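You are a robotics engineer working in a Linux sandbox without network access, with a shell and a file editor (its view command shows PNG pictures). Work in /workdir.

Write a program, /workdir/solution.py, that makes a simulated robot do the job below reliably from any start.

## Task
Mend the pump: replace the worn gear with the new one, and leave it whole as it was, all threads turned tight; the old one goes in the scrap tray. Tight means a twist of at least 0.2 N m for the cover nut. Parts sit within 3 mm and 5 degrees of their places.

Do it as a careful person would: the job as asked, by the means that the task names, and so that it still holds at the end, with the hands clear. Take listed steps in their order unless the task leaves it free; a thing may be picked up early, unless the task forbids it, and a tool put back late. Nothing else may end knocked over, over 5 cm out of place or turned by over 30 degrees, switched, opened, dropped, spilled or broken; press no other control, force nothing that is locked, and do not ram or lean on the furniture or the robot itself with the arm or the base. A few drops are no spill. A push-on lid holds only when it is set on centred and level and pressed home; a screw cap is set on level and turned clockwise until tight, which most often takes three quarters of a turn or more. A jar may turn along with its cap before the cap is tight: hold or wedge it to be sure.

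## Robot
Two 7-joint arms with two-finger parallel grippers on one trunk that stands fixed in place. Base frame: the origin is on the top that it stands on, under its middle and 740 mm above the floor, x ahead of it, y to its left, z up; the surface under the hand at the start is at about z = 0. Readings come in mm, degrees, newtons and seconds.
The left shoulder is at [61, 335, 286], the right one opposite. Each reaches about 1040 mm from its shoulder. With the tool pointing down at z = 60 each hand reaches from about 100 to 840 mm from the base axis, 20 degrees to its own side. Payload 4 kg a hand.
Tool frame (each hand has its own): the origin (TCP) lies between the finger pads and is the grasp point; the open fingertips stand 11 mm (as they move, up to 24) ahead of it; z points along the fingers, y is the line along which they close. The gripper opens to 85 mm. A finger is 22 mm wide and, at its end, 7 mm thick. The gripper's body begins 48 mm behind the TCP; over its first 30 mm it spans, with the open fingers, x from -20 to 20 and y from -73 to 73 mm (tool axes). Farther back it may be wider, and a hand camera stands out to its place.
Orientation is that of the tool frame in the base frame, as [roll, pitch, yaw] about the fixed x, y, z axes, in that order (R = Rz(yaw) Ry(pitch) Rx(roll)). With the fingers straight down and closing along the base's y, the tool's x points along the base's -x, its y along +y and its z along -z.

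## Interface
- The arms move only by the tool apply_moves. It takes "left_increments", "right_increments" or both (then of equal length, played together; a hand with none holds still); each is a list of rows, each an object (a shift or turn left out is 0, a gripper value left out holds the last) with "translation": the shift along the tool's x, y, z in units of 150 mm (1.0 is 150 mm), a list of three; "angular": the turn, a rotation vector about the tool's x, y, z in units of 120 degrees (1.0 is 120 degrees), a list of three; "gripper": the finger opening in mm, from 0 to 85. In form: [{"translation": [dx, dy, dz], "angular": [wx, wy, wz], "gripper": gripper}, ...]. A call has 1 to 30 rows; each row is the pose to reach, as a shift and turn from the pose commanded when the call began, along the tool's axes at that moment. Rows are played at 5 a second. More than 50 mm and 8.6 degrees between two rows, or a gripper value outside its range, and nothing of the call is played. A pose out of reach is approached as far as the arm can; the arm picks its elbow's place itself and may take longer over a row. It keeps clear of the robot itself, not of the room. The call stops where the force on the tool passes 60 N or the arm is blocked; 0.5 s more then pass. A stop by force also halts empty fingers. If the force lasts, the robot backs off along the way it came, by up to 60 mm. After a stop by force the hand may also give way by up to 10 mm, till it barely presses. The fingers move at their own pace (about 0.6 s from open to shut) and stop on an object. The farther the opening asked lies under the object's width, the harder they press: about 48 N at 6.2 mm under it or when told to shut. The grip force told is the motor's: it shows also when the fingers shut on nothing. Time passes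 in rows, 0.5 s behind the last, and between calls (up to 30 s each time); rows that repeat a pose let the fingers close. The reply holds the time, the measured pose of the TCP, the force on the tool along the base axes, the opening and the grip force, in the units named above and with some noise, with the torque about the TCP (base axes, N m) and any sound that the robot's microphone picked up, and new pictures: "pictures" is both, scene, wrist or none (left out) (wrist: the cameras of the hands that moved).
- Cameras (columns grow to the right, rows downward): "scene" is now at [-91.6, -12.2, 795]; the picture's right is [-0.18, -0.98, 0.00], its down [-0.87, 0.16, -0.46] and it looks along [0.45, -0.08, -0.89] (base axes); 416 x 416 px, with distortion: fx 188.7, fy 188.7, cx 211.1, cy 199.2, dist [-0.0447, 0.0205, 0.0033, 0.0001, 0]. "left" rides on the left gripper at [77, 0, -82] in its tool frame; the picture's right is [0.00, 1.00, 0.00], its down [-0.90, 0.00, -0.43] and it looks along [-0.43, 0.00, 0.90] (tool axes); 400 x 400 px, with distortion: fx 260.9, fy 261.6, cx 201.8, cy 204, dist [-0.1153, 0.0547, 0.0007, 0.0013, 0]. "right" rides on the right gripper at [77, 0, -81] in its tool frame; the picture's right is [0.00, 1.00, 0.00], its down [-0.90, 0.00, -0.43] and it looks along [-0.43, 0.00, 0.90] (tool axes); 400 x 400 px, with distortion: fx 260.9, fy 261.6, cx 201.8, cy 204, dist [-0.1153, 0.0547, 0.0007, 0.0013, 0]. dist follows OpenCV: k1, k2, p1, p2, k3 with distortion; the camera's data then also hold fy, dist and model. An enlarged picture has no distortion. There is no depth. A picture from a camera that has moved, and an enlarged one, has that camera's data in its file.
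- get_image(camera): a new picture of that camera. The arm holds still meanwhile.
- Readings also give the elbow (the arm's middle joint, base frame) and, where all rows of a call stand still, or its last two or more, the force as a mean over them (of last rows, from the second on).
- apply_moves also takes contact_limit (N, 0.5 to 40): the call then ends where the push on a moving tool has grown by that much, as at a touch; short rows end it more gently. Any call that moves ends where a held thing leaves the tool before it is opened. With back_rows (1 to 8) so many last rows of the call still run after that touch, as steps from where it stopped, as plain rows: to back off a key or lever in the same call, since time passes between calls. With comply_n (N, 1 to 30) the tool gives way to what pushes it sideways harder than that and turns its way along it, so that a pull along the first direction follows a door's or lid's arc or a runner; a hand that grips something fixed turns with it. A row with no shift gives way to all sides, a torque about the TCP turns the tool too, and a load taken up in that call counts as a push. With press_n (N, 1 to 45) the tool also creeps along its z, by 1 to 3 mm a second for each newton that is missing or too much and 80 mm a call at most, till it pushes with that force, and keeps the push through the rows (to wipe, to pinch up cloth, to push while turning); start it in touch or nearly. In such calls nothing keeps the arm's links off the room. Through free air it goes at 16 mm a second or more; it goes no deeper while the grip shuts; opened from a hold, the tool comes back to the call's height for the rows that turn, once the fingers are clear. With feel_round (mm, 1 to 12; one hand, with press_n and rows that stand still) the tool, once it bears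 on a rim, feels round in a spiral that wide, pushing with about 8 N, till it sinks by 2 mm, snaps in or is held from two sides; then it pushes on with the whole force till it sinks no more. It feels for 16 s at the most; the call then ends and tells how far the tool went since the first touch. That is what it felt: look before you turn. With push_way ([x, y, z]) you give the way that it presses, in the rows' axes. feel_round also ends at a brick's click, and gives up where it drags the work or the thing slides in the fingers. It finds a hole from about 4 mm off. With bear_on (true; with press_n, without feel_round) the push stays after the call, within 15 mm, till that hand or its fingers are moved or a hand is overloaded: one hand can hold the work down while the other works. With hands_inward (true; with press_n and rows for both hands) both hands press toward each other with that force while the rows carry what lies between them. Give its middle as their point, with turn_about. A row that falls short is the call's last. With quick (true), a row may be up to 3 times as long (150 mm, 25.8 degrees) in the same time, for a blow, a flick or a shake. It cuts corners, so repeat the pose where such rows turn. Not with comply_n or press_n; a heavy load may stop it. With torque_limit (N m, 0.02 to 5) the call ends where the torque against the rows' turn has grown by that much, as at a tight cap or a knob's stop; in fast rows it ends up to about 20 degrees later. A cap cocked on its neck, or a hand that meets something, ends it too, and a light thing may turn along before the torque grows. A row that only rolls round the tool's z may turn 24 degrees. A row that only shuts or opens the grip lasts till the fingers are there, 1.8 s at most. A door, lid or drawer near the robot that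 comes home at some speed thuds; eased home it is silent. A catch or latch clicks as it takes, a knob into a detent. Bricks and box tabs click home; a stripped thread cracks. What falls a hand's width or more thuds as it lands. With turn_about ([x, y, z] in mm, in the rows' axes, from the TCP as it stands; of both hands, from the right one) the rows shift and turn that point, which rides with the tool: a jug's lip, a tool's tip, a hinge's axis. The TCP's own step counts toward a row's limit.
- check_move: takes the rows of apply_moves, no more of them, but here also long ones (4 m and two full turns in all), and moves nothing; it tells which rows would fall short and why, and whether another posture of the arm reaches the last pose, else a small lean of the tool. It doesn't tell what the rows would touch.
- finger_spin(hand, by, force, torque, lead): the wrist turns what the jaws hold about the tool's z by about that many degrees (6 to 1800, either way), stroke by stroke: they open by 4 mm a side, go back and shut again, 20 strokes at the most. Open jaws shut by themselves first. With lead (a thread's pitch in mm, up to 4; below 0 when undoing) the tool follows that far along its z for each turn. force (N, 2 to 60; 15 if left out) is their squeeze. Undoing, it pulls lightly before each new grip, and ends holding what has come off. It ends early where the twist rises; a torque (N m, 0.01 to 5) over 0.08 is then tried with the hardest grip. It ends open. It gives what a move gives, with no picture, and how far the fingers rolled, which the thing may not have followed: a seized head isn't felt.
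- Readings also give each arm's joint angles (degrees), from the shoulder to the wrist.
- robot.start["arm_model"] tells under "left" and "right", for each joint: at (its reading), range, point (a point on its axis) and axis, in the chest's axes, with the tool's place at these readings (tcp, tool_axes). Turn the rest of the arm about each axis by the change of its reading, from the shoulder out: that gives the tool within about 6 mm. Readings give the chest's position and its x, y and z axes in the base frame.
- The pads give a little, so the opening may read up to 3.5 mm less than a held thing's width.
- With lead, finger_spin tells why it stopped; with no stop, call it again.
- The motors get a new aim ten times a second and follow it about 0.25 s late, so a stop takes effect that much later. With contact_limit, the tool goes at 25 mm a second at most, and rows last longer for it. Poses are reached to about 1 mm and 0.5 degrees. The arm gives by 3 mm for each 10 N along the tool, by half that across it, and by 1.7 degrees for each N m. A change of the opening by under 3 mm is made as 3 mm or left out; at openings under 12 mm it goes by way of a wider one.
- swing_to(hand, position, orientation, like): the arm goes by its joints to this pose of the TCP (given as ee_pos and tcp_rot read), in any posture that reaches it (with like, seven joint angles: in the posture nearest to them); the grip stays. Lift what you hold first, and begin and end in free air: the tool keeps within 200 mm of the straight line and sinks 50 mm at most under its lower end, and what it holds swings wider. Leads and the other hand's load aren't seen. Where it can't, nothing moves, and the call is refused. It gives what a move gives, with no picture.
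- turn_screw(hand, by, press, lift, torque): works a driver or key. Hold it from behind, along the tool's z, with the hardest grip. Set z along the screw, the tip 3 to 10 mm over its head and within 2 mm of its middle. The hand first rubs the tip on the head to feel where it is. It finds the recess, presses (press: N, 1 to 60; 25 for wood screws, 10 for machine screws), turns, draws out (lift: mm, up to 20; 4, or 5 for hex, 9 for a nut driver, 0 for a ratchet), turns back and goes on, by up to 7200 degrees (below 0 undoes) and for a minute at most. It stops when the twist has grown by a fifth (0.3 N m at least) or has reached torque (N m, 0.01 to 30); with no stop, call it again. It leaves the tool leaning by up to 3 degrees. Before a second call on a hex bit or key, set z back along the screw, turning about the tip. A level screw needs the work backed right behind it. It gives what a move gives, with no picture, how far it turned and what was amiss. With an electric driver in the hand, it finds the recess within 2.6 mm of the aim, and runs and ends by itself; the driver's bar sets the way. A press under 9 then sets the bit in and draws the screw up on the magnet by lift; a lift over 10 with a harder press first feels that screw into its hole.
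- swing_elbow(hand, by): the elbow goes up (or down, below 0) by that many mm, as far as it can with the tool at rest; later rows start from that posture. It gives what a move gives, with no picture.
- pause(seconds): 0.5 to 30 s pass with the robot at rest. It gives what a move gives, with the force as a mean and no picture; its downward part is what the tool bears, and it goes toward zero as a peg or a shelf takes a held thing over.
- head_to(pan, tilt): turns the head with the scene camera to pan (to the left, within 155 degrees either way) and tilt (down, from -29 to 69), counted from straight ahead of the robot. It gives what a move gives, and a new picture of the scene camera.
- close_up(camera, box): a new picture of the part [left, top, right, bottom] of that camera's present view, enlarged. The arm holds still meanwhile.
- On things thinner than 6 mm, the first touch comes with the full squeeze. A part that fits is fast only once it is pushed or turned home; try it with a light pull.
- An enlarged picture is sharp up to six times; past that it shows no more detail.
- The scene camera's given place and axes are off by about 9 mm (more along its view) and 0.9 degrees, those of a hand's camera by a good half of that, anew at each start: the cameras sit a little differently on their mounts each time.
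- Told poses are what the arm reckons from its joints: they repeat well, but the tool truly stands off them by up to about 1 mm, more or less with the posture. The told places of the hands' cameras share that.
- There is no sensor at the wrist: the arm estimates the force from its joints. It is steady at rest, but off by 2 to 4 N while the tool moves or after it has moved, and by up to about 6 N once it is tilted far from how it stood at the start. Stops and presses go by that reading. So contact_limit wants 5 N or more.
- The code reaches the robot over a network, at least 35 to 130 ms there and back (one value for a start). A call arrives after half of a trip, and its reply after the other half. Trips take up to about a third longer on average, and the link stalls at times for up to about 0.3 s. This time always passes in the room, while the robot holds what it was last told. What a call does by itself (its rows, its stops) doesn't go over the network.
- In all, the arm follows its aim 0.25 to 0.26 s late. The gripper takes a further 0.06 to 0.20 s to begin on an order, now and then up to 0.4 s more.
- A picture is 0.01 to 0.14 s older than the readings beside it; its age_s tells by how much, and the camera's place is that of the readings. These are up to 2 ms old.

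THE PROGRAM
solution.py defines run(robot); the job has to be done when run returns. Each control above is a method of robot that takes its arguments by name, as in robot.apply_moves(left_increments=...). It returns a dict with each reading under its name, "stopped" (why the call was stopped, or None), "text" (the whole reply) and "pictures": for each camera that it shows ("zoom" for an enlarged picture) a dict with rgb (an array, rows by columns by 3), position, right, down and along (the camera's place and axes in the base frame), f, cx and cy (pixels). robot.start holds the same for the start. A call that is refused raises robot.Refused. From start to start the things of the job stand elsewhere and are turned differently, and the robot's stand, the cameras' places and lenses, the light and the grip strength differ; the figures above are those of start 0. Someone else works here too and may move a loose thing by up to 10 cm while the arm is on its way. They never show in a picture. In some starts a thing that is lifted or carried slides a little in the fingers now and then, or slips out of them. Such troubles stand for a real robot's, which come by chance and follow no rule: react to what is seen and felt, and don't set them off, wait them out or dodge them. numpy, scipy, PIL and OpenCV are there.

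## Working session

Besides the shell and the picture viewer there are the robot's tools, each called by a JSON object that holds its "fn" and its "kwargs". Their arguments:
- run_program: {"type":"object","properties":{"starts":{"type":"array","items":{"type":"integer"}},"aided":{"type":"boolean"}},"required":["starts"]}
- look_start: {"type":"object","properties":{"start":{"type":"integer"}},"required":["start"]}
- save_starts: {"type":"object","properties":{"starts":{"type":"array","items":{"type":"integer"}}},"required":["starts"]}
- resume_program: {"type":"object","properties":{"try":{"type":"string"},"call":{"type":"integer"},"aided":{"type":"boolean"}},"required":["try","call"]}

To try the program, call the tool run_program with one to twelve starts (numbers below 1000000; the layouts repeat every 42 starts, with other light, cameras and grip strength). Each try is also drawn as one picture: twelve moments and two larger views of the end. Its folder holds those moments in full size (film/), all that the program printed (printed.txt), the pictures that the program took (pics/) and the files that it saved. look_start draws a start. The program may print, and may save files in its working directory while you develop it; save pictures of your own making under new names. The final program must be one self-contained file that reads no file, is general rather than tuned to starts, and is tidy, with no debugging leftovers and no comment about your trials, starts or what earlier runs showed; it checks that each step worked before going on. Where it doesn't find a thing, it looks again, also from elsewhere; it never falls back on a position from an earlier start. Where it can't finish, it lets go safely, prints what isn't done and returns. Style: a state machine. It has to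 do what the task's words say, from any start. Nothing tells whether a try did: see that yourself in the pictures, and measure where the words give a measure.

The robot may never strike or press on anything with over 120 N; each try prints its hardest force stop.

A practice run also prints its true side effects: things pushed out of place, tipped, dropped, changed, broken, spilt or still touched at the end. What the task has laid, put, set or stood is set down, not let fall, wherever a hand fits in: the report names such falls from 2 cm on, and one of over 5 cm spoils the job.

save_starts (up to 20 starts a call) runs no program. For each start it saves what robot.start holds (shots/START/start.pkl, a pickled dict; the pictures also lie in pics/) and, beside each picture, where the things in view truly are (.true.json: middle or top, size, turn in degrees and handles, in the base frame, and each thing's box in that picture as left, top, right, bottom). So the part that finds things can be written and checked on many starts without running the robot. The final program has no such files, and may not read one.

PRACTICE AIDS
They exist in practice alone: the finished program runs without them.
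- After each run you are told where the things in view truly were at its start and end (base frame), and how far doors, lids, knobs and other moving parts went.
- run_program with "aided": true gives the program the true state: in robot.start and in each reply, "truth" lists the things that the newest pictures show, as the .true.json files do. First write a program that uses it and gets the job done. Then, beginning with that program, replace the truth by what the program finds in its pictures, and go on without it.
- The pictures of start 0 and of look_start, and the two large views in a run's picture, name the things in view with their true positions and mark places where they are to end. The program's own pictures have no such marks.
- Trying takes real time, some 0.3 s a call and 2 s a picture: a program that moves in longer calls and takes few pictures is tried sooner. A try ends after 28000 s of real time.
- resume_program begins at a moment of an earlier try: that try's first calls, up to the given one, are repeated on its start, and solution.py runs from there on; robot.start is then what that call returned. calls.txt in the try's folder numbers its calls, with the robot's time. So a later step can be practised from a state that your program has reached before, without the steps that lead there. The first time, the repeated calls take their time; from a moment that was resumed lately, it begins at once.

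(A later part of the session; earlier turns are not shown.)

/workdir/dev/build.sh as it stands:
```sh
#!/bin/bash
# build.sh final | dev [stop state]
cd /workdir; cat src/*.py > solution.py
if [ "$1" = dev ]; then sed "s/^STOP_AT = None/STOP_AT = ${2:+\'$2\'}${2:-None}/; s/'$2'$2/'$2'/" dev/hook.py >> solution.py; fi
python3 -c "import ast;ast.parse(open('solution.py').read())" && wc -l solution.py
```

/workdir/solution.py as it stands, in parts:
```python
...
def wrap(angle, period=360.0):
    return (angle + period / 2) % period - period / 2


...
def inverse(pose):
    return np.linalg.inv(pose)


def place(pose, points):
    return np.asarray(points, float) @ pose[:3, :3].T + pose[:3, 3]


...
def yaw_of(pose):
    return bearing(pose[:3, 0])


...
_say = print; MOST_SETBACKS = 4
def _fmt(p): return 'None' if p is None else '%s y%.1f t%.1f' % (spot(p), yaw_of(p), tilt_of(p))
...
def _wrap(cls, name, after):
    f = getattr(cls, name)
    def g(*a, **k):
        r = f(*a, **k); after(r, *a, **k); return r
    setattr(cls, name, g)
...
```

{"fn": "run_program", "kwargs": {"starts": [101,111,103,109,106], "aided": true}}

```text
start 101: the program ran to its end; ended at 55 s after 38 calls; force stops 0; side effects: none; picture: runs/028_start101/film.png
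truly, at the start (base frame, mm): new gear middle [86.0, 191.0, 22.0], turned 75.0 degrees; pump cover middle [213.0, 40.0, 62.0], turned -90.0 degrees; cover nut middle [213.0, 86.0, 73.0], turned -90.0 degrees; cover nut middle [213.0, -6.0, 73.0], turned -90.0 degrees; scrap tray top [203.0, -300.0, 4.0], turned -90.0 degrees; leaflet middle [567.0, 127.0, 133.0], turned -90.0 degrees; scrap tray middle [203.0, -300.0, 15.0], turned -90.0 degrees; gear holder middle [178.0, 370.0, 9.0], turned -90.0 degrees
truly, at the end (base frame, mm): new gear middle [86.0, 191.0, 22.0], turned 75.0 degrees; pump cover middle [213.0, 40.0, 62.0], turned -90.0 degrees; cover nut middle [213.0, 86.0, 73.0], turned -90.0 degrees; cover nut middle [213.0, -6.0, 73.0], turned -90.0 degrees; scrap tray top [203.0, -300.0, 4.0], turned -90.0 degrees; gear holder middle [178.0, 370.0, 9.0], turned -90.0 degrees; leaflet middle [567.0, 127.0, 133.0], turned -90.0 degrees
('undo_nut', 0) setbacks 0

start 111: the program ran to its end; ended at 46 s after 35 calls; force stops 0; side effects: none; picture: runs/028_start111/film.png
truly, at the start (base frame, mm): new gear middle [228.0, 203.0, 22.0], turned 104.0 degrees; pump cover middle [213.0, -60.0, 62.0], turned -90.0 degrees; cover nut middle [213.0, -14.0, 73.0], turned -90.0 degrees; cover nut middle [213.0, -106.0, 73.0], turned -90.0 degrees; scrap tray top [203.0, -400.0, 4.0], turned -90.0 degrees; leaflet middle [509.0, -54.0, 133.0], turned -72.0 degrees; scrap tray middle [203.0, -400.0, 15.0], turned -90.0 degrees
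truly, at the end (base frame, mm): new gear middle [228.0, 203.0, 22.0], turned 104.0 degrees; pump cover middle [213.0, -60.0, 62.0], turned -90.0 degrees; cover nut middle [213.0, -14.0, 73.0], turned -90.0 degrees; cover nut middle [213.0, -106.0, 73.0], turned -90.0 degrees; scrap tray top [203.0, -400.0, 4.0], turned -90.0 degrees; gear holder middle [178.0, 270.0, 9.0], turned -90.0 degrees; leaflet middle [509.0, -54.0, 133.0], turned -72.0 degrees
('undo_nut', 0) setbacks 0

start 103: the program ran to its end; ended at 60 s after 54 calls; force stops 0; side effects: none; picture: runs/028_start103/film.png
truly, at the start (base frame, mm): new gear middle [234.0, -189.0, 22.0], turned -165.0 degrees; pump cover middle [510.0, -87.0, 62.0], turned 0.0 degrees; cover nut middle [464.0, -87.0, 73.0], turned 0.0 degrees; cover nut middle [556.0, -87.0, 73.0], turned 0.0 degrees; scrap tray top [850.0, -97.0, 4.0], turned 0.0 degrees; leaflet middle [543.0, 254.0, 133.0], turned 6.0 degrees; long roller middle [770.0, -327.0, 23.0], turned -8.0 degrees
truly, at the end (base frame, mm): new gear middle [234.0, -189.0, 22.0], turned -165.0 degrees; pump cover middle [510.0, -87.0, 62.0], turned 0.0 degrees; cover nut middle [464.0, -87.0, 73.0], turned 0.0 degrees; cover nut middle [556.0, -87.0, 73.0], turned 0.0 degrees; scrap tray top [850.0, -97.0, 4.0], turned 0.0 degrees; gear holder middle [180.0, -122.0, 9.0], turned 0.0 degrees; leaflet middle [543.0, 254.0, 133.0], turned 6.0 degrees
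('undo_nut', 0) setbacks 0

start 109: the program ran to its end; ended at 54 s after 39 calls; force stops 0; side effects: none; picture: runs/028_start109/film.png
truly, at the start (base frame, mm): new gear middle [96.0, 185.0, 22.0], turned -136.0 degrees; pump cover middle [263.0, 140.0, 62.0], turned -90.0 degrees; cover nut middle [263.0, 186.0, 73.0], turned -90.0 degrees; cover nut middle [263.0, 94.0, 73.0], turned -90.0 degrees; scrap tray top [253.0, -200.0, 4.0], turned -90.0 degrees; scrap tray middle [253.0, -200.0, 15.0], turned -90.0 degrees; leaflet middle [625.0, 263.0, 133.0], turned -83.0 degrees; gear holder middle [228.0, 470.0, 9.0], turned -90.0 degrees; long roller middle [23.0, -120.0, 23.0], turned -98.0 degrees
truly, at the end (base frame, mm): new gear middle [96.0, 185.0, 22.0], turned -136.0 degrees; pump cover middle [263.0, 140.0, 62.0], turned -90.0 degrees; cover nut middle [263.0, 186.0, 73.0], turned -90.0 degrees; cover nut middle [263.0, 94.0, 73.0], turned -90.0 degrees; scrap tray top [253.0, -200.0, 4.0], turned -90.0 degrees; long roller middle [23.0, -120.0, 23.0], turned -98.0 degrees; scrap tray middle [253.0, -200.0, 15.0], turned -90.0 degrees; leaflet middle [625.0, 263.0, 133.0], turned -83.0 degrees; gear holder middle [228.0, 470.0, 9.0], turned -90.0 degrees
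('undo_nut', 0) setbacks 0

start 106: the program ran to its end; ended at 53 s after 37 calls; force stops 0; side effects: none; picture: runs/028_start106/film.png
truly, at the start (base frame, mm): new gear middle [61.0, 223.0, 22.0], turned -68.0 degrees; pump cover middle [213.0, -110.0, 62.0], turned -90.0 degrees; cover nut middle [213.0, -64.0, 73.0], turned -90.0 degrees; cover nut middle [213.0, -156.0, 73.0], turned -90.0 degrees; leaflet middle [495.0, -213.0, 133.0], turned -91.0 degrees; scrap tray middle [203.0, -450.0, 15.0], turned -90.0 degrees
truly, at the end (base frame, mm): new gear middle [61.0, 223.0, 22.0], turned -68.0 degrees; pump cover middle [213.0, -110.0, 62.0], turned -90.0 degrees; cover nut middle [213.0, -64.0, 73.0], turned -90.0 degrees; cover nut middle [213.0, -156.0, 73.0], turned -90.0 degrees; scrap tray top [203.0, -450.0, 4.0], turned -90.0 degrees; gear holder middle [178.0, 220.0, 9.0], turned -90.0 degrees; leaflet middle [495.0, -213.0, 133.0], turned -91.0 degrees
('undo_nut', 0) setbacks 0
```

```bash
cd /workdir; for d in runs/028_*; do echo == $d; cut -c1-200 $d/log.txt; done
```

```text
== runs/028_start101
[   0] SURVEY 0 call None
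[  22]   survey pump [215.1  41.    0. ] y-90.4 t0.0 leaflet [575.8 122.2  -0. ] y-89.8 t0.0 tray [ 204.2 -300.9    0. ] y0.0 t0.0 right
[  22] MEASURE_PUMP 0 call 11
[  37]   calibrate right [ 0.1  0.5 10.4] [-0.34, -0.3, -0.37] pump [213.5  40.    0. ] y-90.2 t0.0
[  37] FIND_NEW_GEAR 0 call 24
[  54]   measure new gear [ 84.6 193.   15. ] True [12, 14] 0.92 [ 86.7 191.1   0. ] y2.4 t0.0 err [ 0.7  0.1 -0.5] dyaw -0.6 ttilt 0
[  54] UNDO_NUT 0 call 38
[  54] cpu 9 s, 15 pictures
== runs/028_start103
[   0] SURVEY 0 call None
[  37]   survey pump [514.6 -79.    0. ] y0.1 t0.0 leaflet [576.  279.6   0. ] y3.3 t0.0 tray None right
[  37] MEASURE_PUMP 0 call 28
[  48]   calibrate right [-2.4  3.1  6. ] [-0.67, -0.25, -0.22] pump [509.6 -87.2   0. ] y0.1 t0.0
[  48] FIND_NEW_GEAR 0 call 40
[  60]   measure new gear [ 239.3 -189.4   15. ] True [18, 20] 0.88 [ 234.2 -189.5    0. ] y-21.5 t0.0 err [ 0.2 -0.5 -0.5] dyaw -0.5 ttilt 0
[  60] UNDO_NUT 0 call 54
[  60] cpu 10 s, 21 pictures
== runs/028_start106
[   0] SURVEY 0 call None
[  20]   survey pump [ 208.1 -101.2   -0. ] y-90.3 t0.0 leaflet [ 498.1 -195.7   -0. ] y-91.8 t0.0 tray [ 196.6 -381.4    0. ] y0.0 t0.0 left
[  20] MEASURE_PUMP 0 call 10
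[  40]   calibrate left [-0.7 -3.3 -6.8] [0.3, 0.0, 0.09] pump [ 213.2 -110.2    0. ] y-90.0 t0.0
[  40] FIND_NEW_GEAR 0 call 24
[  53]   measure new gear [ 69.7 244.3  15. ] True [12, 14] 0.89 [ 61.  223.1   0. ] y3.7 t0.0 err [-0.   0.1 -0.5] dyaw -0.3 ttilt 0
[  53] UNDO_NUT 0 call 37
[  53] cpu 9 s, 15 pictures
== runs/028_start109
[   0] SURVEY 0 call None
[  22]   survey pump [265.1 134.   -0. ] y-89.4 t0.0 leaflet [644.1 258.7   0. ] y-83.4 t0.0 tray [ 244.3 -210.4    0. ] y0.0 t0.0 right
[  22] MEASURE_PUMP 0 call 11
[  29]    check_move: row 8, 9, 10, 11, 12 (row 8: the arm would meet the other arm; short by 9.0 mm and 6.0 degrees; no clear posture reaches the last pose from here; it d
[  37]   calibrate right [-1.8 -3.  -6. ] [0.46, -0.16, -0.01] pump [264.1 139.9   0. ] y-89.5 t0.0
[  37] FIND_NEW_GEAR 0 call 26
[  54]   measure new gear [110.4 184.7  15. ] True [12, 14] 0.87 [ 96.  184.7   0. ] y8.1 t0.0 err [-0.  -0.3 -0.5] dyaw 0.1 ttilt 0
[  54] UNDO_NUT 0 call 39
[  54] cpu 9 s, 15 pictures
== runs/028_start111
[   0] SURVEY 0 call None
[  19]   survey pump [216.5 -61.3  -0. ] y-90.1 t0.0 leaflet [489.6 -60.1  -0. ] y-72.0 t0.0 tray [ 199.7 -365.2    0. ] y0.0 t0.0 right
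[  19] MEASURE_PUMP 0 call 9
[  31]   calibrate right [-2.3 -1.8 -0.4] [-0.08, -0.2, -0.15] pump [214.2 -59.7   0. ] y-90.1 t0.0
[  31] FIND_NEW_GEAR 0 call 21
[  46]   measure new gear [209.6 195.5  15. ] True [12, 14] 0.88 [228.8 203.9   0. ] y-112.4 t0.0 err [ 0.8  0.9 -0.5] dyaw -0.4 ttilt 0
[  46] UNDO_NUT 0 call 35
[  46] cpu 9 s, 15 pictures
```

```bash
cd /workdir && cat > dev/survey.py <<'E'

# DEV ONLY: margins of the survey
_fs = find_standing
def find_standing(*a):
    r = _fs(*a); _say('  standing', '%.2f' % r[1], _fmt(r[0])); return r
_fa = find_afloat
def find_afloat(*a):
    r = _fa(*a); _say('  afloat', '%.2f' % r[1]); return r
def _sv(r, j):
    T = {t['name']: t for t in _S['link'].start['truth'] + _S['truth'] if 'centre' in t}; b = j.bench
    if 'leaflet' in T and b.leaflet is not None: _say('  LF', place(inverse(b.leaflet), T['leaflet']['centre']), '%.1f' % wrap(T['leaflet']['yaw'] - yaw_of(b.leaflet)))
    else: _say('  LF none', b.leaflet is None)
_wrap(Job, 'survey', _sv)
E
cat > dev/ss.sh <<'E'
for d in runs/$1_*; do f=$d/log.txt; echo "$(basename $d) st:$(grep standing $f | awk '{for(i=1;i<=NF;i++) if($i=="standing") printf " %s",$(i+1)}') af:$(grep afloat $f | awk '{printf " %s",$NF}') $(grep ' LF' $f | sed 's/.*LF/LF/' | tr -s ' ') gear $(grep 'measure new' $f | sed 's/.*\] \(True\|False\) \[[^]]*\] \([0-9.]*\).*err/\1 \2/' | tr -s ' ' | tr '\n' ';') $(grep -c Setback $f) $(tail -1 $f | sed 's/.*s, //')"; done
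E
dev/build.sh dev undo_nut && cat dev/survey.py >> solution.py
```

```text
2291 solution.py
```

{"fn": "run_program", "kwargs": {"starts": [101,111,200,201,202,203,204,205,206,207,208,209], "aided": true}}

```text
start 101: the program ran to its end; ended at 48 s after 37 calls; force stops 0; side effects: none; picture: runs/029_start101/film.png
truly, at the start (base frame, mm): new gear middle [86.0, 191.0, 22.0], turned 75.0 degrees; pump cover middle [213.0, 40.0, 62.0], turned -90.0 degrees; cover nut middle [213.0, 86.0, 73.0], turned -90.0 degrees; cover nut middle [213.0, -6.0, 73.0], turned -90.0 degrees; scrap tray top [203.0, -300.0, 4.0], turned -90.0 degrees; leaflet middle [567.0, 127.0, 133.0], turned -90.0 degrees; scrap tray middle [203.0, -300.0, 15.0], turned -90.0 degrees; gear holder middle [178.0, 370.0, 9.0], turned -90.0 degrees
truly, at the end (base frame, mm): new gear middle [86.0, 191.0, 22.0], turned 75.0 degrees; pump cover middle [213.0, 40.0, 62.0], turned -90.0 degrees; cover nut middle [213.0, 86.0, 73.0], turned -90.0 degrees; cover nut middle [213.0, -6.0, 73.0], turned -90.0 degrees; scrap tray top [203.0, -300.0, 4.0], turned -90.0 degrees; gear holder middle [178.0, 370.0, 9.0], turned -90.0 degrees; long roller middle [-27.0, -220.0, 23.0], turned -98.0 degrees; scrap tray middle [203.0, -300.0, 15.0], turned -90.0 degrees; leaflet middle [567.0, 127.0, 133.0], turned -90.0 degrees
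('undo_nut', 0) setbacks 0

start 111: the program ran to its end; ended at 42 s after 34 calls; force stops 0; side effects: none; picture: runs/029_start111/film.png
truly, at the start (base frame, mm): new gear middle [228.0, 203.0, 22.0], turned 104.0 degrees; pump cover middle [213.0, -60.0, 62.0], turned -90.0 degrees; cover nut middle [213.0, -14.0, 73.0], turned -90.0 degrees; cover nut middle [213.0, -106.0, 73.0], turned -90.0 degrees; scrap tray top [203.0, -400.0, 4.0], turned -90.0 degrees; leaflet middle [509.0, -54.0, 133.0], turned -72.0 degrees; scrap tray middle [203.0, -400.0, 15.0], turned -90.0 degrees
truly, at the end (base frame, mm): new gear middle [228.0, 203.0, 22.0], turned 104.0 degrees; pump cover middle [213.0, -60.0, 62.0], turned -90.0 degrees; cover nut middle [213.0, -14.0, 73.0], turned -90.0 degrees; cover nut middle [213.0, -106.0, 73.0], turned -90.0 degrees; scrap tray top [203.0, -400.0, 4.0], turned -90.0 degrees; gear holder middle [178.0, 270.0, 9.0], turned -90.0 degrees; leaflet middle [509.0, -54.0, 133.0], turned -72.0 degrees
('undo_nut', 0) setbacks 0

start 200: the program ran to its end; ended at 46 s after 38 calls; force stops 0; side effects: none; picture: runs/029_start200/film.png
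truly, at the start (base frame, mm): new gear middle [148.0, 72.0, 22.0], turned -103.0 degrees; pump cover middle [263.0, 140.0, 62.0], turned -90.0 degrees; cover nut middle [263.0, 186.0, 73.0], turned -90.0 degrees; cover nut middle [263.0, 94.0, 73.0], turned -90.0 degrees; scrap tray top [253.0, -200.0, 4.0], turned -90.0 degrees; leaflet middle [559.0, 144.0, 133.0], turned -93.0 degrees; scrap tray middle [253.0, -200.0, 15.0], turned -90.0 degrees; gear holder middle [228.0, 470.0, 9.0], turned -90.0 degrees
truly, at the end (base frame, mm): new gear middle [148.0, 72.0, 22.0], turned -103.0 degrees; long roller middle [23.0, -120.0, 23.0], turned -98.0 degrees; leaflet middle [559.0, 144.0, 133.0], turned -93.0 degrees; scrap tray middle [253.0, -200.0, 15.0], turned -90.0 degrees
('undo_nut', 0) setbacks 0

start 201: the program ran to its end; ended at 49 s after 39 calls; force stops 0; side effects: none; picture: runs/029_start201/film.png
truly, at the start (base frame, mm): new gear middle [119.0, 116.0, 22.0], turned 9.0 degrees; pump cover middle [263.0, 90.0, 62.0], turned -90.0 degrees; cover nut middle [263.0, 136.0, 73.0], turned -90.0 degrees; cover nut middle [263.0, 44.0, 73.0], turned -90.0 degrees; scrap tray top [253.0, -250.0, 4.0], turned -90.0 degrees; leaflet middle [543.0, 67.0, 133.0], turned -91.0 degrees; scrap tray middle [253.0, -250.0, 15.0], turned -90.0 degrees; gear holder middle [228.0, 420.0, 9.0], turned -90.0 degrees
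truly, at the end (base frame, mm): new gear middle [119.0, 116.0, 22.0], turned 9.0 degrees; pump cover middle [263.0, 90.0, 62.0], turned -90.0 degrees; cover nut middle [263.0, 136.0, 73.0], turned -90.0 degrees; cover nut middle [263.0, 44.0, 73.0], turned -90.0 degrees; scrap tray top [253.0, -250.0, 4.0], turned -90.0 degrees; long roller middle [23.0, -170.0, 23.0], turned -98.0 degrees; leaflet middle [543.0, 67.0, 133.0], turned -91.0 degrees; gear holder middle [228.0, 420.0, 9.0], turned -90.0 degrees; scrap tray middle [253.0, -250.0, 15.0], turned -90.0 degrees
('undo_nut', 0) setbacks 0

start 202: the program ran to its end; ended at 41 s after 37 calls; force stops 0; side effects: none; picture: runs/029_start202/film.png
truly, at the start (base frame, mm): new gear middle [280.0, -45.0, 22.0], turned -138.0 degrees; pump cover middle [510.0, -87.0, 62.0], turned 0.0 degrees; cover nut middle [464.0, -87.0, 73.0], turned 0.0 degrees; cover nut middle [556.0, -87.0, 73.0], turned 0.0 degrees; scrap tray top [850.0, -97.0, 4.0], turned 0.0 degrees; leaflet middle [500.0, 194.0, 133.0], turned -20.0 degrees; long roller middle [770.0, -327.0, 23.0], turned -8.0 degrees; gear holder middle [180.0, -122.0, 9.0], turned 0.0 degrees
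truly, at the end (base frame, mm): new gear middle [280.0, -45.0, 22.0], turned -138.0 degrees; pump cover middle [510.0, -87.0, 62.0], turned 0.0 degrees; cover nut middle [464.0, -87.0, 73.0], turned 0.0 degrees; cover nut middle [556.0, -87.0, 73.0], turned 0.0 degrees; scrap tray top [850.0, -97.0, 4.0], turned 0.0 degrees; gear holder middle [180.0, -122.0, 9.0], turned 0.0 degrees; leaflet middle [500.0, 194.0, 133.0], turned -20.0 degrees
('undo_nut', 0) setbacks 0

start 203: the program ran to its end; ended at 53 s after 38 calls; force stops 0; side effects: none; picture: runs/029_start203/film.png
truly, at the start (base frame, mm): new gear middle [176.0, 265.0, 22.0], turned 98.0 degrees; pump cover middle [213.0, 90.0, 62.0], turned -90.0 degrees; cover nut middle [213.0, 136.0, 73.0], turned -90.0 degrees; cover nut middle [213.0, 44.0, 73.0], turned -90.0 degrees; scrap tray top [203.0, -250.0, 4.0], turned -90.0 degrees; leaflet middle [545.0, -32.0, 133.0], turned -79.0 degrees; gear holder middle [178.0, 420.0, 9.0], turned -90.0 degrees
truly, at the end (base frame, mm): new gear middle [176.0, 265.0, 22.0], turned 98.0 degrees; pump cover middle [213.0, 90.0, 62.0], turned -90.0 degrees; cover nut middle [213.0, 44.0, 73.0], turned -90.0 degrees; scrap tray top [203.0, -250.0, 4.0], turned -90.0 degrees; gear holder middle [178.0, 420.0, 9.0], turned -90.0 degrees; long roller middle [-27.0, -170.0, 23.0], turned -98.0 degrees; scrap tray middle [203.0, -250.0, 15.0], turned -90.0 degrees; leaflet middle [545.0, -32.0, 133.0], turned -79.0 degrees
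('undo_nut', 0) setbacks 0

start 204: the program ran to its end; ended at 50 s after 38 calls; force stops 0; side effects: none; picture: runs/029_start204/film.png
truly, at the start (base frame, mm): new gear middle [124.0, 186.0, 22.0], turned -92.0 degrees; pump cover middle [263.0, 140.0, 62.0], turned -90.0 degrees; cover nut middle [263.0, 186.0, 73.0], turned -90.0 degrees; cover nut middle [263.0, 94.0, 73.0], turned -90.0 degrees; scrap tray top [253.0, -200.0, 4.0], turned -90.0 degrees; leaflet middle [571.0, 78.0, 133.0], turned -92.0 degrees; gear holder middle [228.0, 470.0, 9.0], turned -90.0 degrees; scrap tray middle [253.0, -200.0, 15.0], turned -90.0 degrees
truly, at the end (base frame, mm): new gear middle [124.0, 186.0, 22.0], turned -92.0 degrees; pump cover middle [263.0, 140.0, 62.0], turned -90.0 degrees; cover nut middle [263.0, 186.0, 73.0], turned -90.0 degrees; cover nut middle [263.0, 94.0, 73.0], turned -90.0 degrees; scrap tray top [253.0, -200.0, 4.0], turned -90.0 degrees; long roller middle [23.0, -120.0, 23.0], turned -98.0 degrees; scrap tray middle [253.0, -200.0, 15.0], turned -90.0 degrees; leaflet middle [571.0, 78.0, 133.0], turned -92.0 degrees; gear holder middle [228.0, 470.0, 9.0], turned -90.0 degrees
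('undo_nut', 0) setbacks 0

start 205: the program ran to its end; ended at 52 s after 40 calls; force stops 0; side effects: none; picture: runs/029_start205/film.png
truly, at the start (base frame, mm): new gear middle [103.0, 188.0, 22.0], turned -81.0 degrees; pump cover middle [263.0, 140.0, 62.0], turned -90.0 degrees; cover nut middle [263.0, 186.0, 73.0], turned -90.0 degrees; cover nut middle [263.0, 94.0, 73.0], turned -90.0 degrees; scrap tray top [253.0, -200.0, 4.0], turned -90.0 degrees; leaflet middle [542.0, 106.0, 133.0], turned -106.0 degrees; scrap tray middle [253.0, -200.0, 15.0], turned -90.0 degrees; gear holder middle [228.0, 470.0, 9.0], turned -90.0 degrees; long roller middle [23.0, -120.0, 23.0], turned -98.0 degrees
truly, at the end (base frame, mm): new gear middle [103.0, 188.0, 22.0], turned -81.0 degrees; pump cover middle [263.0, 140.0, 62.0], turned -90.0 degrees; cover nut middle [263.0, 186.0, 73.0], turned -90.0 degrees; cover nut middle [263.0, 94.0, 73.0], turned -90.0 degrees; scrap tray top [253.0, -200.0, 4.0], turned -90.0 degrees; long roller middle [23.0, -120.0, 23.0], turned -98.0 degrees; leaflet middle [542.0, 106.0, 133.0], turned -106.0 degrees; scrap tray middle [253.0, -200.0, 15.0], turned -90.0 degrees; gear holder middle [228.0, 470.0, 9.0], turned -90.0 degrees
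('undo_nut', 0) setbacks 0

start 206: the program ran to its end; ended at 42 s after 36 calls; force stops 0; side effects: none; picture: runs/029_start206/film.png
truly, at the start (base frame, mm): new gear middle [219.0, -238.0, 22.0], turned -58.0 degrees; pump cover middle [510.0, -87.0, 62.0], turned 0.0 degrees; cover nut middle [464.0, -87.0, 73.0], turned 0.0 degrees; cover nut middle [556.0, -87.0, 73.0], turned 0.0 degrees; scrap tray top [850.0, -97.0, 4.0], turned 0.0 degrees; leaflet middle [621.0, 177.0, 133.0], turned -7.0 degrees; long roller middle [770.0, -327.0, 23.0], turned -8.0 degrees
truly, at the end (base frame, mm): new gear middle [219.0, -238.0, 22.0], turned -58.0 degrees; pump cover middle [510.0, -87.0, 62.0], turned 0.0 degrees; cover nut middle [464.0, -87.0, 73.0], turned 0.0 degrees; cover nut middle [556.0, -87.0, 73.0], turned 0.0 degrees; scrap tray top [850.0, -97.0, 4.0], turned 0.0 degrees; gear holder middle [180.0, -122.0, 9.0], turned 0.0 degrees; leaflet middle [621.0, 177.0, 133.0], turned -7.0 degrees
('undo_nut', 0) setbacks 0

start 207: the program ran to its end; ended at 41 s after 36 calls; force stops 0; side effects: none; picture: runs/029_start207/film.png
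truly, at the start (base frame, mm): new gear middle [77.0, -212.0, 22.0], turned -35.0 degrees; pump cover middle [510.0, -87.0, 62.0], turned 0.0 degrees; cover nut middle [464.0, -87.0, 73.0], turned 0.0 degrees; cover nut middle [556.0, -87.0, 73.0], turned 0.0 degrees; scrap tray top [850.0, -97.0, 4.0], turned 0.0 degrees; leaflet middle [415.0, 249.0, 133.0], turned -11.0 degrees; long roller middle [770.0, -327.0, 23.0], turned -8.0 degrees; gear holder middle [180.0, -122.0, 9.0], turned 0.0 degrees
truly, at the end (base frame, mm): new gear middle [77.0, -212.0, 22.0], turned -35.0 degrees; pump cover middle [510.0, -87.0, 62.0], turned 0.0 degrees; cover nut middle [464.0, -87.0, 73.0], turned 0.0 degrees; cover nut middle [556.0, -87.0, 73.0], turned 0.0 degrees; scrap tray top [850.0, -97.0, 4.0], turned 0.0 degrees; gear holder middle [180.0, -122.0, 9.0], turned 0.0 degrees; leaflet middle [415.0, 249.0, 133.0], turned -11.0 degrees
('undo_nut', 0) setbacks 0

start 208: the program ran to its end; ended at 51 s after 41 calls; force stops 0; side effects: none; picture: runs/029_start208/film.png
truly, at the start (base frame, mm): new gear middle [177.0, 319.0, 22.0], turned -95.0 degrees; pump cover middle [213.0, 90.0, 62.0], turned -90.0 degrees; cover nut middle [213.0, 136.0, 73.0], turned -90.0 degrees; cover nut middle [213.0, 44.0, 73.0], turned -90.0 degrees; scrap tray top [203.0, -250.0, 4.0], turned -90.0 degrees; leaflet middle [518.0, 28.0, 133.0], turned -85.0 degrees; gear holder middle [178.0, 420.0, 9.0], turned -90.0 degrees; scrap tray middle [203.0, -250.0, 15.0], turned -90.0 degrees
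truly, at the end (base frame, mm): new gear middle [177.0, 319.0, 22.0], turned -95.0 degrees; pump cover middle [213.0, 90.0, 62.0], turned -90.0 degrees; cover nut middle [213.0, 136.0, 73.0], turned -90.0 degrees; cover nut middle [213.0, 44.0, 73.0], turned -90.0 degrees; scrap tray top [203.0, -250.0, 4.0], turned -90.0 degrees; gear holder middle [178.0, 420.0, 9.0], turned -90.0 degrees; leaflet middle [518.0, 28.0, 133.0], turned -85.0 degrees; long roller middle [-27.0, -170.0, 23.0], turned -98.0 degrees
('undo_nut', 0) setbacks 0

start 209: the program ran to its end; ended at 53 s after 40 calls; force stops 0; side effects: none; picture: runs/029_start209/film.png
truly, at the start (base frame, mm): new gear middle [203.0, 281.0, 16.0], turned 155.0 degrees; pump cover middle [263.0, 140.0, 62.0], turned -90.0 degrees; cover nut middle [263.0, 186.0, 73.0], turned -90.0 degrees; cover nut middle [263.0, 94.0, 73.0], turned -90.0 degrees; scrap tray top [253.0, -200.0, 4.0], turned -90.0 degrees; leaflet middle [575.0, 87.0, 133.0], turned -107.0 degrees; scrap tray middle [253.0, -200.0, 15.0], turned -90.0 degrees; gear holder middle [228.0, 470.0, 9.0], turned -90.0 degrees
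truly, at the end (base frame, mm): new gear middle [203.0, 281.0, 16.0], turned 155.0 degrees; pump cover middle [263.0, 140.0, 62.0], turned -90.0 degrees; cover nut middle [263.0, 186.0, 73.0], turned -90.0 degrees; scrap tray top [253.0, -200.0, 4.0], turned -90.0 degrees; gear holder middle [228.0, 470.0, 9.0], turned -90.0 degrees; long roller middle [23.0, -120.0, 23.0], turned -98.0 degrees; leaflet middle [575.0, 87.0, 133.0], turned -107.0 degrees; scrap tray middle [253.0, -200.0, 15.0], turned -90.0 degrees
('undo_nut', 0) setbacks 0
```

{"fn": "run_program", "kwargs": {"starts": [210,211,212,213,214,215,216,217,218,219,220,221], "aided": true}}

```text
start 210: the program ran to its end; ended at 48 s after 40 calls; force stops 0; side effects: none; picture: runs/030_start210/film.png
truly, at the start (base frame, mm): new gear middle [189.0, 233.0, 22.0], turned 177.0 degrees; pump cover middle [213.0, 90.0, 62.0], turned -90.0 degrees; cover nut middle [213.0, 136.0, 73.0], turned -90.0 degrees; cover nut middle [213.0, 44.0, 73.0], turned -90.0 degrees; scrap tray top [203.0, -250.0, 4.0], turned -90.0 degrees; leaflet middle [600.0, -36.0, 133.0], turned -96.0 degrees; scrap tray middle [203.0, -250.0, 15.0], turned -90.0 degrees; gear holder middle [178.0, 420.0, 9.0], turned -90.0 degrees
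truly, at the end (base frame, mm): new gear middle [189.0, 233.0, 22.0], turned 177.0 degrees; pump cover middle [213.0, 90.0, 62.0], turned -90.0 degrees; cover nut middle [213.0, 136.0, 73.0], turned -90.0 degrees; cover nut middle [213.0, 44.0, 73.0], turned -90.0 degrees; scrap tray top [203.0, -250.0, 4.0], turned -90.0 degrees; gear holder middle [178.0, 420.0, 9.0], turned -90.0 degrees; long roller middle [-27.0, -170.0, 23.0], turned -98.0 degrees; scrap tray middle [203.0, -250.0, 15.0], turned -90.0 degrees
('undo_nut', 0) setbacks 0

start 211: the program ran to its end; ended at 39 s after 37 calls; force stops 0; side effects: none; picture: runs/030_start211/film.png
truly, at the start (base frame, mm): new gear middle [207.0, -137.0, 16.0], turned 61.0 degrees; pump cover middle [510.0, -87.0, 62.0], turned 0.0 degrees; cover nut middle [464.0, -87.0, 73.0], turned 0.0 degrees; cover nut middle [556.0, -87.0, 73.0], turned 0.0 degrees; scrap tray top [850.0, -97.0, 4.0], turned 0.0 degrees; leaflet middle [532.0, 300.0, 133.0], turned -3.0 degrees; gear holder middle [247.0, -208.0, 9.0], turned -34.0 degrees
truly, at the end (base frame, mm): new gear middle [207.0, -137.0, 16.0], turned 61.0 degrees; pump cover middle [510.0, -87.0, 62.0], turned 0.0 degrees; cover nut middle [464.0, -87.0, 73.0], turned 0.0 degrees; cover nut middle [556.0, -87.0, 73.0], turned 0.0 degrees; scrap tray top [850.0, -97.0, 4.0], turned 0.0 degrees; gear holder middle [247.0, -208.0, 9.0], turned -34.0 degrees; leaflet middle [532.0, 300.0, 133.0], turned -3.0 degrees
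('undo_nut', 0) setbacks 0

start 212: the program ran to its end; ended at 48 s after 38 calls; force stops 0; side effects: none; picture: runs/030_start212/film.png
truly, at the start (base frame, mm): new gear middle [281.0, 280.0, 22.0], turned 129.0 degrees; pump cover middle [213.0, 90.0, 62.0], turned -90.0 degrees; cover nut middle [213.0, 136.0, 73.0], turned -90.0 degrees; cover nut middle [213.0, 44.0, 73.0], turned -90.0 degrees; scrap tray top [203.0, -250.0, 4.0], turned -90.0 degrees; leaflet middle [566.0, 207.0, 133.0], turned -98.0 degrees; scrap tray middle [203.0, -250.0, 15.0], turned -90.0 degrees; gear holder middle [178.0, 420.0, 9.0], turned -90.0 degrees
truly, at the end (base frame, mm): new gear middle [281.0, 280.0, 22.0], turned 129.0 degrees; pump cover middle [213.0, 90.0, 62.0], turned -90.0 degrees; cover nut middle [213.0, 136.0, 73.0], turned -90.0 degrees; cover nut middle [213.0, 44.0, 73.0], turned -90.0 degrees; scrap tray top [203.0, -250.0, 4.0], turned -90.0 degrees; gear holder middle [178.0, 420.0, 9.0], turned -90.0 degrees; leaflet middle [566.0, 207.0, 133.0], turned -98.0 degrees; long roller middle [-27.0, -170.0, 23.0], turned -98.0 degrees
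('undo_nut', 0) setbacks 0

start 213: the program ran to its end; ended at 52 s after 40 calls; force stops 0; side effects: none; picture: runs/030_start213/film.png
truly, at the start (base frame, mm): new gear middle [311.0, 238.0, 22.0], turned -165.0 degrees; pump cover middle [213.0, 90.0, 62.0], turned -90.0 degrees; cover nut middle [213.0, 136.0, 73.0], turned -90.0 degrees; cover nut middle [213.0, 44.0, 73.0], turned -90.0 degrees; scrap tray top [203.0, -250.0, 4.0], turned -90.0 degrees; leaflet middle [574.0, 115.0, 133.0], turned -86.0 degrees; scrap tray middle [203.0, -250.0, 15.0], turned -90.0 degrees; gear holder middle [178.0, 420.0, 9.0], turned -90.0 degrees
truly, at the end (base frame, mm): new gear middle [311.0, 238.0, 22.0], turned -165.0 degrees; pump cover middle [213.0, 90.0, 62.0], turned -90.0 degrees; cover nut middle [213.0, 136.0, 73.0], turned -90.0 degrees; cover nut middle [213.0, 44.0, 73.0], turned -90.0 degrees; scrap tray top [203.0, -250.0, 4.0], turned -90.0 degrees; leaflet middle [574.0, 115.0, 133.0], turned -86.0 degrees; gear holder middle [178.0, 420.0, 9.0], turned -90.0 degrees; scrap tray middle [203.0, -250.0, 15.0], turned -90.0 degrees
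('undo_nut', 0) setbacks 0

start 214: the program ran to its end; ended at 46 s after 38 calls; force stops 0; side effects: none; picture: runs/030_start214/film.png
truly, at the start (base frame, mm): new gear middle [267.0, 284.0, 22.0], turned -166.0 degrees; pump cover middle [213.0, -10.0, 62.0], turned -90.0 degrees; cover nut middle [213.0, 36.0, 73.0], turned -90.0 degrees; cover nut middle [213.0, -56.0, 73.0], turned -90.0 degrees; scrap tray top [203.0, -350.0, 4.0], turned -90.0 degrees; leaflet middle [598.0, -112.0, 133.0], turned -87.0 degrees; gear holder middle [178.0, 320.0, 9.0], turned -90.0 degrees; scrap tray middle [203.0, -350.0, 15.0], turned -90.0 degrees
truly, at the end (base frame, mm): new gear middle [267.0, 284.0, 22.0], turned -166.0 degrees; pump cover middle [213.0, -10.0, 62.0], turned -90.0 degrees; cover nut middle [213.0, 36.0, 73.0], turned -90.0 degrees; cover nut middle [213.0, -56.0, 73.0], turned -90.0 degrees; scrap tray top [203.0, -350.0, 4.0], turned -90.0 degrees; gear holder middle [178.0, 320.0, 9.0], turned -90.0 degrees; leaflet middle [598.0, -112.0, 133.0], turned -87.0 degrees
('undo_nut', 0) setbacks 0

start 215: the program ran to its end; ended at 42 s after 36 calls; force stops 0; side effects: none; picture: runs/030_start215/film.png
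truly, at the start (base frame, mm): new gear middle [96.0, -200.0, 22.0], turned -29.0 degrees; pump cover middle [510.0, -87.0, 62.0], turned 0.0 degrees; cover nut middle [464.0, -87.0, 73.0], turned 0.0 degrees; cover nut middle [556.0, -87.0, 73.0], turned 0.0 degrees; scrap tray top [850.0, -97.0, 4.0], turned 0.0 degrees; leaflet middle [463.0, 214.0, 133.0], turned -1.0 degrees; long roller middle [770.0, -327.0, 23.0], turned -8.0 degrees
truly, at the end (base frame, mm): new gear middle [96.0, -200.0, 22.0], turned -29.0 degrees; pump cover middle [510.0, -87.0, 62.0], turned 0.0 degrees; cover nut middle [464.0, -87.0, 73.0], turned 0.0 degrees; cover nut middle [556.0, -87.0, 73.0], turned 0.0 degrees; scrap tray top [850.0, -97.0, 4.0], turned 0.0 degrees; gear holder middle [180.0, -122.0, 9.0], turned 0.0 degrees; leaflet middle [463.0, 214.0, 133.0], turned -1.0 degrees
('undo_nut', 0) setbacks 0

start 216: the program ran to its end; ended at 52 s after 39 calls; force stops 0; side effects: none; picture: runs/030_start216/film.png
truly, at the start (base frame, mm): new gear middle [325.0, 248.0, 22.0], turned 121.0 degrees; pump cover middle [213.0, 90.0, 62.0], turned -90.0 degrees; cover nut middle [213.0, 136.0, 73.0], turned -90.0 degrees; cover nut middle [213.0, 44.0, 73.0], turned -90.0 degrees; scrap tray top [203.0, -250.0, 4.0], turned -90.0 degrees; leaflet middle [537.0, 145.0, 133.0], turned -93.0 degrees; scrap tray middle [203.0, -250.0, 15.0], turned -90.0 degrees; gear holder middle [178.0, 420.0, 9.0], turned -90.0 degrees
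truly, at the end (base frame, mm): new gear middle [325.0, 248.0, 22.0], turned 121.0 degrees; pump cover middle [213.0, 90.0, 62.0], turned -90.0 degrees; cover nut middle [213.0, 136.0, 73.0], turned -90.0 degrees; cover nut middle [213.0, 44.0, 73.0], turned -90.0 degrees; scrap tray top [203.0, -250.0, 4.0], turned -90.0 degrees; leaflet middle [537.0, 145.0, 133.0], turned -93.0 degrees; gear holder middle [178.0, 420.0, 9.0], turned -90.0 degrees; scrap tray middle [203.0, -250.0, 15.0], turned -90.0 degrees
('undo_nut', 0) setbacks 0

start 217: the program ran to its end; ended at 40 s after 37 calls; force stops 0; side effects: none; picture: runs/030_start217/film.png
truly, at the start (base frame, mm): new gear middle [248.0, -206.0, 22.0], turned -67.0 degrees; pump cover middle [510.0, -87.0, 62.0], turned 0.0 degrees; cover nut middle [464.0, -87.0, 73.0], turned 0.0 degrees; cover nut middle [556.0, -87.0, 73.0], turned 0.0 degrees; scrap tray top [850.0, -97.0, 4.0], turned 0.0 degrees; leaflet middle [587.0, 197.0, 133.0], turned -10.0 degrees
truly, at the end (base frame, mm): new gear middle [248.0, -206.0, 22.0], turned -67.0 degrees; pump cover middle [510.0, -87.0, 62.0], turned 0.0 degrees; cover nut middle [464.0, -87.0, 73.0], turned 0.0 degrees; cover nut middle [556.0, -87.0, 73.0], turned 0.0 degrees; scrap tray top [850.0, -97.0, 4.0], turned 0.0 degrees; gear holder middle [180.0, -122.0, 9.0], turned 0.0 degrees; leaflet middle [587.0, 197.0, 133.0], turned -10.0 degrees
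('undo_nut', 0) setbacks 0

start 218: the program ran to its end; ended at 50 s after 38 calls; force stops 0; side effects: none; picture: runs/030_start218/film.png
truly, at the start (base frame, mm): new gear middle [176.0, 221.0, 22.0], turned 30.0 degrees; pump cover middle [213.0, 90.0, 62.0], turned -90.0 degrees; cover nut middle [213.0, 136.0, 73.0], turned -90.0 degrees; cover nut middle [213.0, 44.0, 73.0], turned -90.0 degrees; scrap tray top [203.0, -250.0, 4.0], turned -90.0 degrees; leaflet middle [571.0, 193.0, 133.0], turned -92.0 degrees; scrap tray middle [203.0, -250.0, 15.0], turned -90.0 degrees
truly, at the end (base frame, mm): new gear middle [176.0, 221.0, 22.0], turned 30.0 degrees; pump cover middle [213.0, 90.0, 62.0], turned -90.0 degrees; cover nut middle [213.0, 136.0, 73.0], turned -90.0 degrees; cover nut middle [213.0, 44.0, 73.0], turned -90.0 degrees; scrap tray top [203.0, -250.0, 4.0], turned -90.0 degrees; gear holder middle [178.0, 420.0, 9.0], turned -90.0 degrees; leaflet middle [571.0, 193.0, 133.0], turned -92.0 degrees; long roller middle [-27.0, -170.0, 23.0], turned -98.0 degrees; scrap tray middle [203.0, -250.0, 15.0], turned -90.0 degrees
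('undo_nut', 0) setbacks 0

start 219: the program ran to its end; ended at 41 s after 37 calls; force stops 0; side effects: none; picture: runs/030_start219/film.png
truly, at the start (base frame, mm): new gear middle [338.0, -258.0, 22.0], turned 179.0 degrees; pump cover middle [510.0, -87.0, 62.0], turned 0.0 degrees; cover nut middle [464.0, -87.0, 73.0], turned 0.0 degrees; cover nut middle [556.0, -87.0, 73.0], turned 0.0 degrees; scrap tray top [850.0, -97.0, 4.0], turned 0.0 degrees; leaflet middle [528.0, 173.0, 133.0], turned -8.0 degrees; long roller middle [770.0, -327.0, 23.0], turned -8.0 degrees; gear holder middle [180.0, -122.0, 9.0], turned 0.0 degrees
truly, at the end (base frame, mm): new gear middle [338.0, -258.0, 22.0], turned 179.0 degrees; pump cover middle [510.0, -87.0, 62.0], turned 0.0 degrees; cover nut middle [464.0, -87.0, 73.0], turned 0.0 degrees; cover nut middle [556.0, -87.0, 73.0], turned 0.0 degrees; scrap tray top [850.0, -97.0, 4.0], turned 0.0 degrees; gear holder middle [180.0, -122.0, 9.0], turned 0.0 degrees; leaflet middle [528.0, 173.0, 133.0], turned -8.0 degrees; long roller middle [770.0, -327.0, 23.0], turned -8.0 degrees
('undo_nut', 0) setbacks 0

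start 220: the program ran to its end; ended at 50 s after 37 calls; force stops 0; side effects: none; picture: runs/030_start220/film.png
truly, at the start (base frame, mm): new gear middle [82.0, 230.0, 22.0], turned -52.0 degrees; pump cover middle [213.0, -110.0, 62.0], turned -90.0 degrees; cover nut middle [213.0, -64.0, 73.0], turned -90.0 degrees; cover nut middle [213.0, -156.0, 73.0], turned -90.0 degrees; leaflet middle [587.0, 7.0, 133.0], turned -88.0 degrees; scrap tray middle [203.0, -450.0, 15.0], turned -90.0 degrees
truly, at the end (base frame, mm): new gear middle [82.0, 230.0, 22.0], turned -52.0 degrees; pump cover middle [213.0, -110.0, 62.0], turned -90.0 degrees; cover nut middle [213.0, -64.0, 73.0], turned -90.0 degrees; cover nut middle [213.0, -156.0, 73.0], turned -90.0 degrees; scrap tray top [203.0, -450.0, 4.0], turned -90.0 degrees; gear holder middle [178.0, 220.0, 9.0], turned -90.0 degrees
('undo_nut', 0) setbacks 0

start 221: the program ran to its end; ended at 51 s after 42 calls; force stops 0; side effects: none; picture: runs/030_start221/film.png
truly, at the start (base frame, mm): new gear middle [193.0, 404.0, 22.0], turned -118.0 degrees; pump cover middle [213.0, -10.0, 62.0], turned -90.0 degrees; cover nut middle [213.0, 36.0, 73.0], turned -90.0 degrees; cover nut middle [213.0, -56.0, 73.0], turned -90.0 degrees; scrap tray top [203.0, -350.0, 4.0], turned -90.0 degrees; leaflet middle [600.0, -4.0, 133.0], turned -91.0 degrees; gear holder middle [178.0, 320.0, 9.0], turned -90.0 degrees; scrap tray middle [203.0, -350.0, 15.0], turned -90.0 degrees
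truly, at the end (base frame, mm): new gear middle [193.0, 404.0, 22.0], turned -118.0 degrees; pump cover middle [213.0, -10.0, 62.0], turned -90.0 degrees; cover nut middle [213.0, 36.0, 73.0], turned -90.0 degrees; cover nut middle [213.0, -56.0, 73.0], turned -90.0 degrees; scrap tray top [203.0, -350.0, 4.0], turned -90.0 degrees; gear holder middle [178.0, 320.0, 9.0], turned -90.0 degrees; leaflet middle [600.0, -4.0, 133.0], turned -91.0 degrees
('undo_nut', 0) setbacks 0
```

```bash
cd /workdir; bash dev/ss.sh 029; bash dev/ss.sh 030
```

```text
029_start101 st: 0.84 0.71 af: 0.92 0.97 0.96 LF [ -4.8 -8.9 133. ] -0.2 gear True 0.89 [ 1. 0.2 -0.5] dyaw -0.4 ttilt 0; 0 17 pictures
029_start111 st: 0.75 0.64 af: 0.93 0.94 0.82 LF [ 0.2 20.4 133. ] -0.0 gear True 0.89 [ 0.9 0.8 -0.5] dyaw -0.4 ttilt 0; 0 17 pictures
029_start200 st: 0.83 0.73 af: 0.96 0.90 0.90 LF [ -0.1 1.1 133. ] 0.4 gear True 0.90 [ 0.4 0.5 -0.5] dyaw 0.2 ttilt 0; 0 17 pictures
029_start201 st: 0.86 0.73 af: 0.96 0.88 0.95 LF [ 2.8 15.9 133. ] -0.4 gear True 0.91 [-0.3 -0.8 -0.5] dyaw 1.1 ttilt 0; 0 17 pictures
029_start202 st: 0.88 0.76 af: 0.95 0.87 0.96 LF [ -2.8 -1. 133. ] 0.6 gear True 0.87 [ 0.3 -0.5 -0.5] dyaw -0.0 ttilt 0; 0 18 pictures
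029_start203 st: 0.86 0.78 af: 0.95 0.90 0.93 LF [ -1.7 4.6 133. ] -0.2 gear True 0.90 [-1.2 -0.9 -0.5] dyaw 0.3 ttilt 0; 0 17 pictures
029_start204 st: 0.80 0.72 af: 0.93 0.88 0.92 LF [ 12.5 -14.3 133. ] -0.2 gear True 0.89 [-0.7 1.2 -0.5] dyaw -0.5 ttilt 0; 0 17 pictures
029_start205 st: 0.73 0.71 af: 0.96 0.87 0.91 LF [ 2. -15.5 133. ] -0.5 gear True 0.87 [ 0.4 0.7 -0.5] dyaw 0.4 ttilt 0; 0 17 pictures
029_start206 st: 0.95 0.79 af: 0.94 0.88 0.90 LF [ -9.3 1. 133. ] -0.2 gear True 0.92 [-0.2 -0.1 -0.5] dyaw 0.0 ttilt 0; 0 19 pictures
029_start207 st: 0.89 0.74 af: 0.94 0.86 0.95 LF [ 3.9 -6.5 133. ] -0.2 gear True 0.89 [ 0.2 0.6 -0.5] dyaw 0.1 ttilt 0; 0 19 pictures
029_start208 st: 0.85 0.78 af: 0.95 0.89 0.92 LF [ -2.2 -3.5 133. ] -0.7 gear True 0.89 [-0. -0.4 -0.5] dyaw -0.4 ttilt 0; 0 17 pictures
029_start209 st: 0.81 0.30 0.71 0.36 af: 0.93 0.86 0.81 LF [-27.6 1.5 133. ] 1.0 gear True 0.88 [ 1.3 -1.1 0.7] dyaw -1.8 ttilt 123; 0 17 pictures
030_start210 st: 0.88 0.33 0.74 0.35 af: 0.93 0.85 0.82 LF [ -2.1 -8. 133. ] 0.0 gear True 0.89 [-0.7 -0.7 -0.5] dyaw 0.0 ttilt 0; 0 17 pictures
030_start211 st: 0.89 0.72 af: 0.90 0.85 0.91 LF [ -5. 6.8 133. ] -0.5 gear True 0.79 [-0.3 0.5 0.8] dyaw 0.1 ttilt 123; 0 19 pictures
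030_start212 st: 0.86 0.77 af: 0.92 0.95 0.90 LF [ 11.2 4.3 133. ] -0.9 gear True 0.87 [-0.8 -0.3 -0.5] dyaw -0.5 ttilt 0; 0 17 pictures
030_start213 st: 0.83 0.75 af: 0.91 0.88 0.73 LF [ 21.8 -24.5 133. ] -0.1 gear True 0.86 [ 0.6 -0.4 -0.5] dyaw -0.6 ttilt 0; 0 17 pictures
030_start214 st: 0.83 0.69 af: 0.93 0.96 0.84 LF [ 6.6 19.9 133. ] -1.3 gear True 0.90 [ 0.7 -0.3 -0.5] dyaw -0.4 ttilt 0; 0 17 pictures
030_start215 st: 0.93 0.72 af: 0.91 0.88 0.93 LF [ 4.1 2.7 133. ] -1.5 gear True 0.87 [-0.6 -0.2 -0.5] dyaw 0.0 ttilt 0; 0 19 pictures
030_start216 st: 0.78 0.66 af: 0.92 0.87 0.93 LF [ 1.8 -14. 133. ] -0.6 gear True 0.88 [-0.2 -0.7 -0.5] dyaw 0.2 ttilt 0; 0 17 pictures
030_start217 st: 0.89 0.73 af: 0.94 0.88 0.97 LF [ -6.7 0.2 133. ] 0.1 gear True 0.90 [-0.3 0. -0.5] dyaw 0.2 ttilt 0; 0 19 pictures
030_start218 st: 0.85 0.35 0.73 0.38 af: 0.95 0.94 0.94 LF [ 17. -10. 133.] -0.2 gear True 0.92 [ 0.4 0.1 -0.5] dyaw -0.0 ttilt 0; 0 17 pictures
030_start219 st: 0.92 0.75 af: 0.94 0.85 0.91 LF [ 4. -24.6 133. ] -2.8 gear True 0.86 [ 1.4 0.1 -0.5] dyaw -0.1 ttilt 0; 0 19 pictures
030_start220 st: 0.79 0.65 af: 0.93 0.89 0.91 LF [ -3.2 3.1 133. ] 0.1 gear True 0.88 [-0.1 0.6 -0.5] dyaw -0.2 ttilt 0; 0 17 pictures
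030_start221 st: 0.80 0.73 af: 0.96 0.89 0.94 LF [ -5. 8.6 133. ] -0.7 gear True 0.90 [-0.2 -0.4 -0.5] dyaw 0.1 ttilt 0; 0 17 pictures
```

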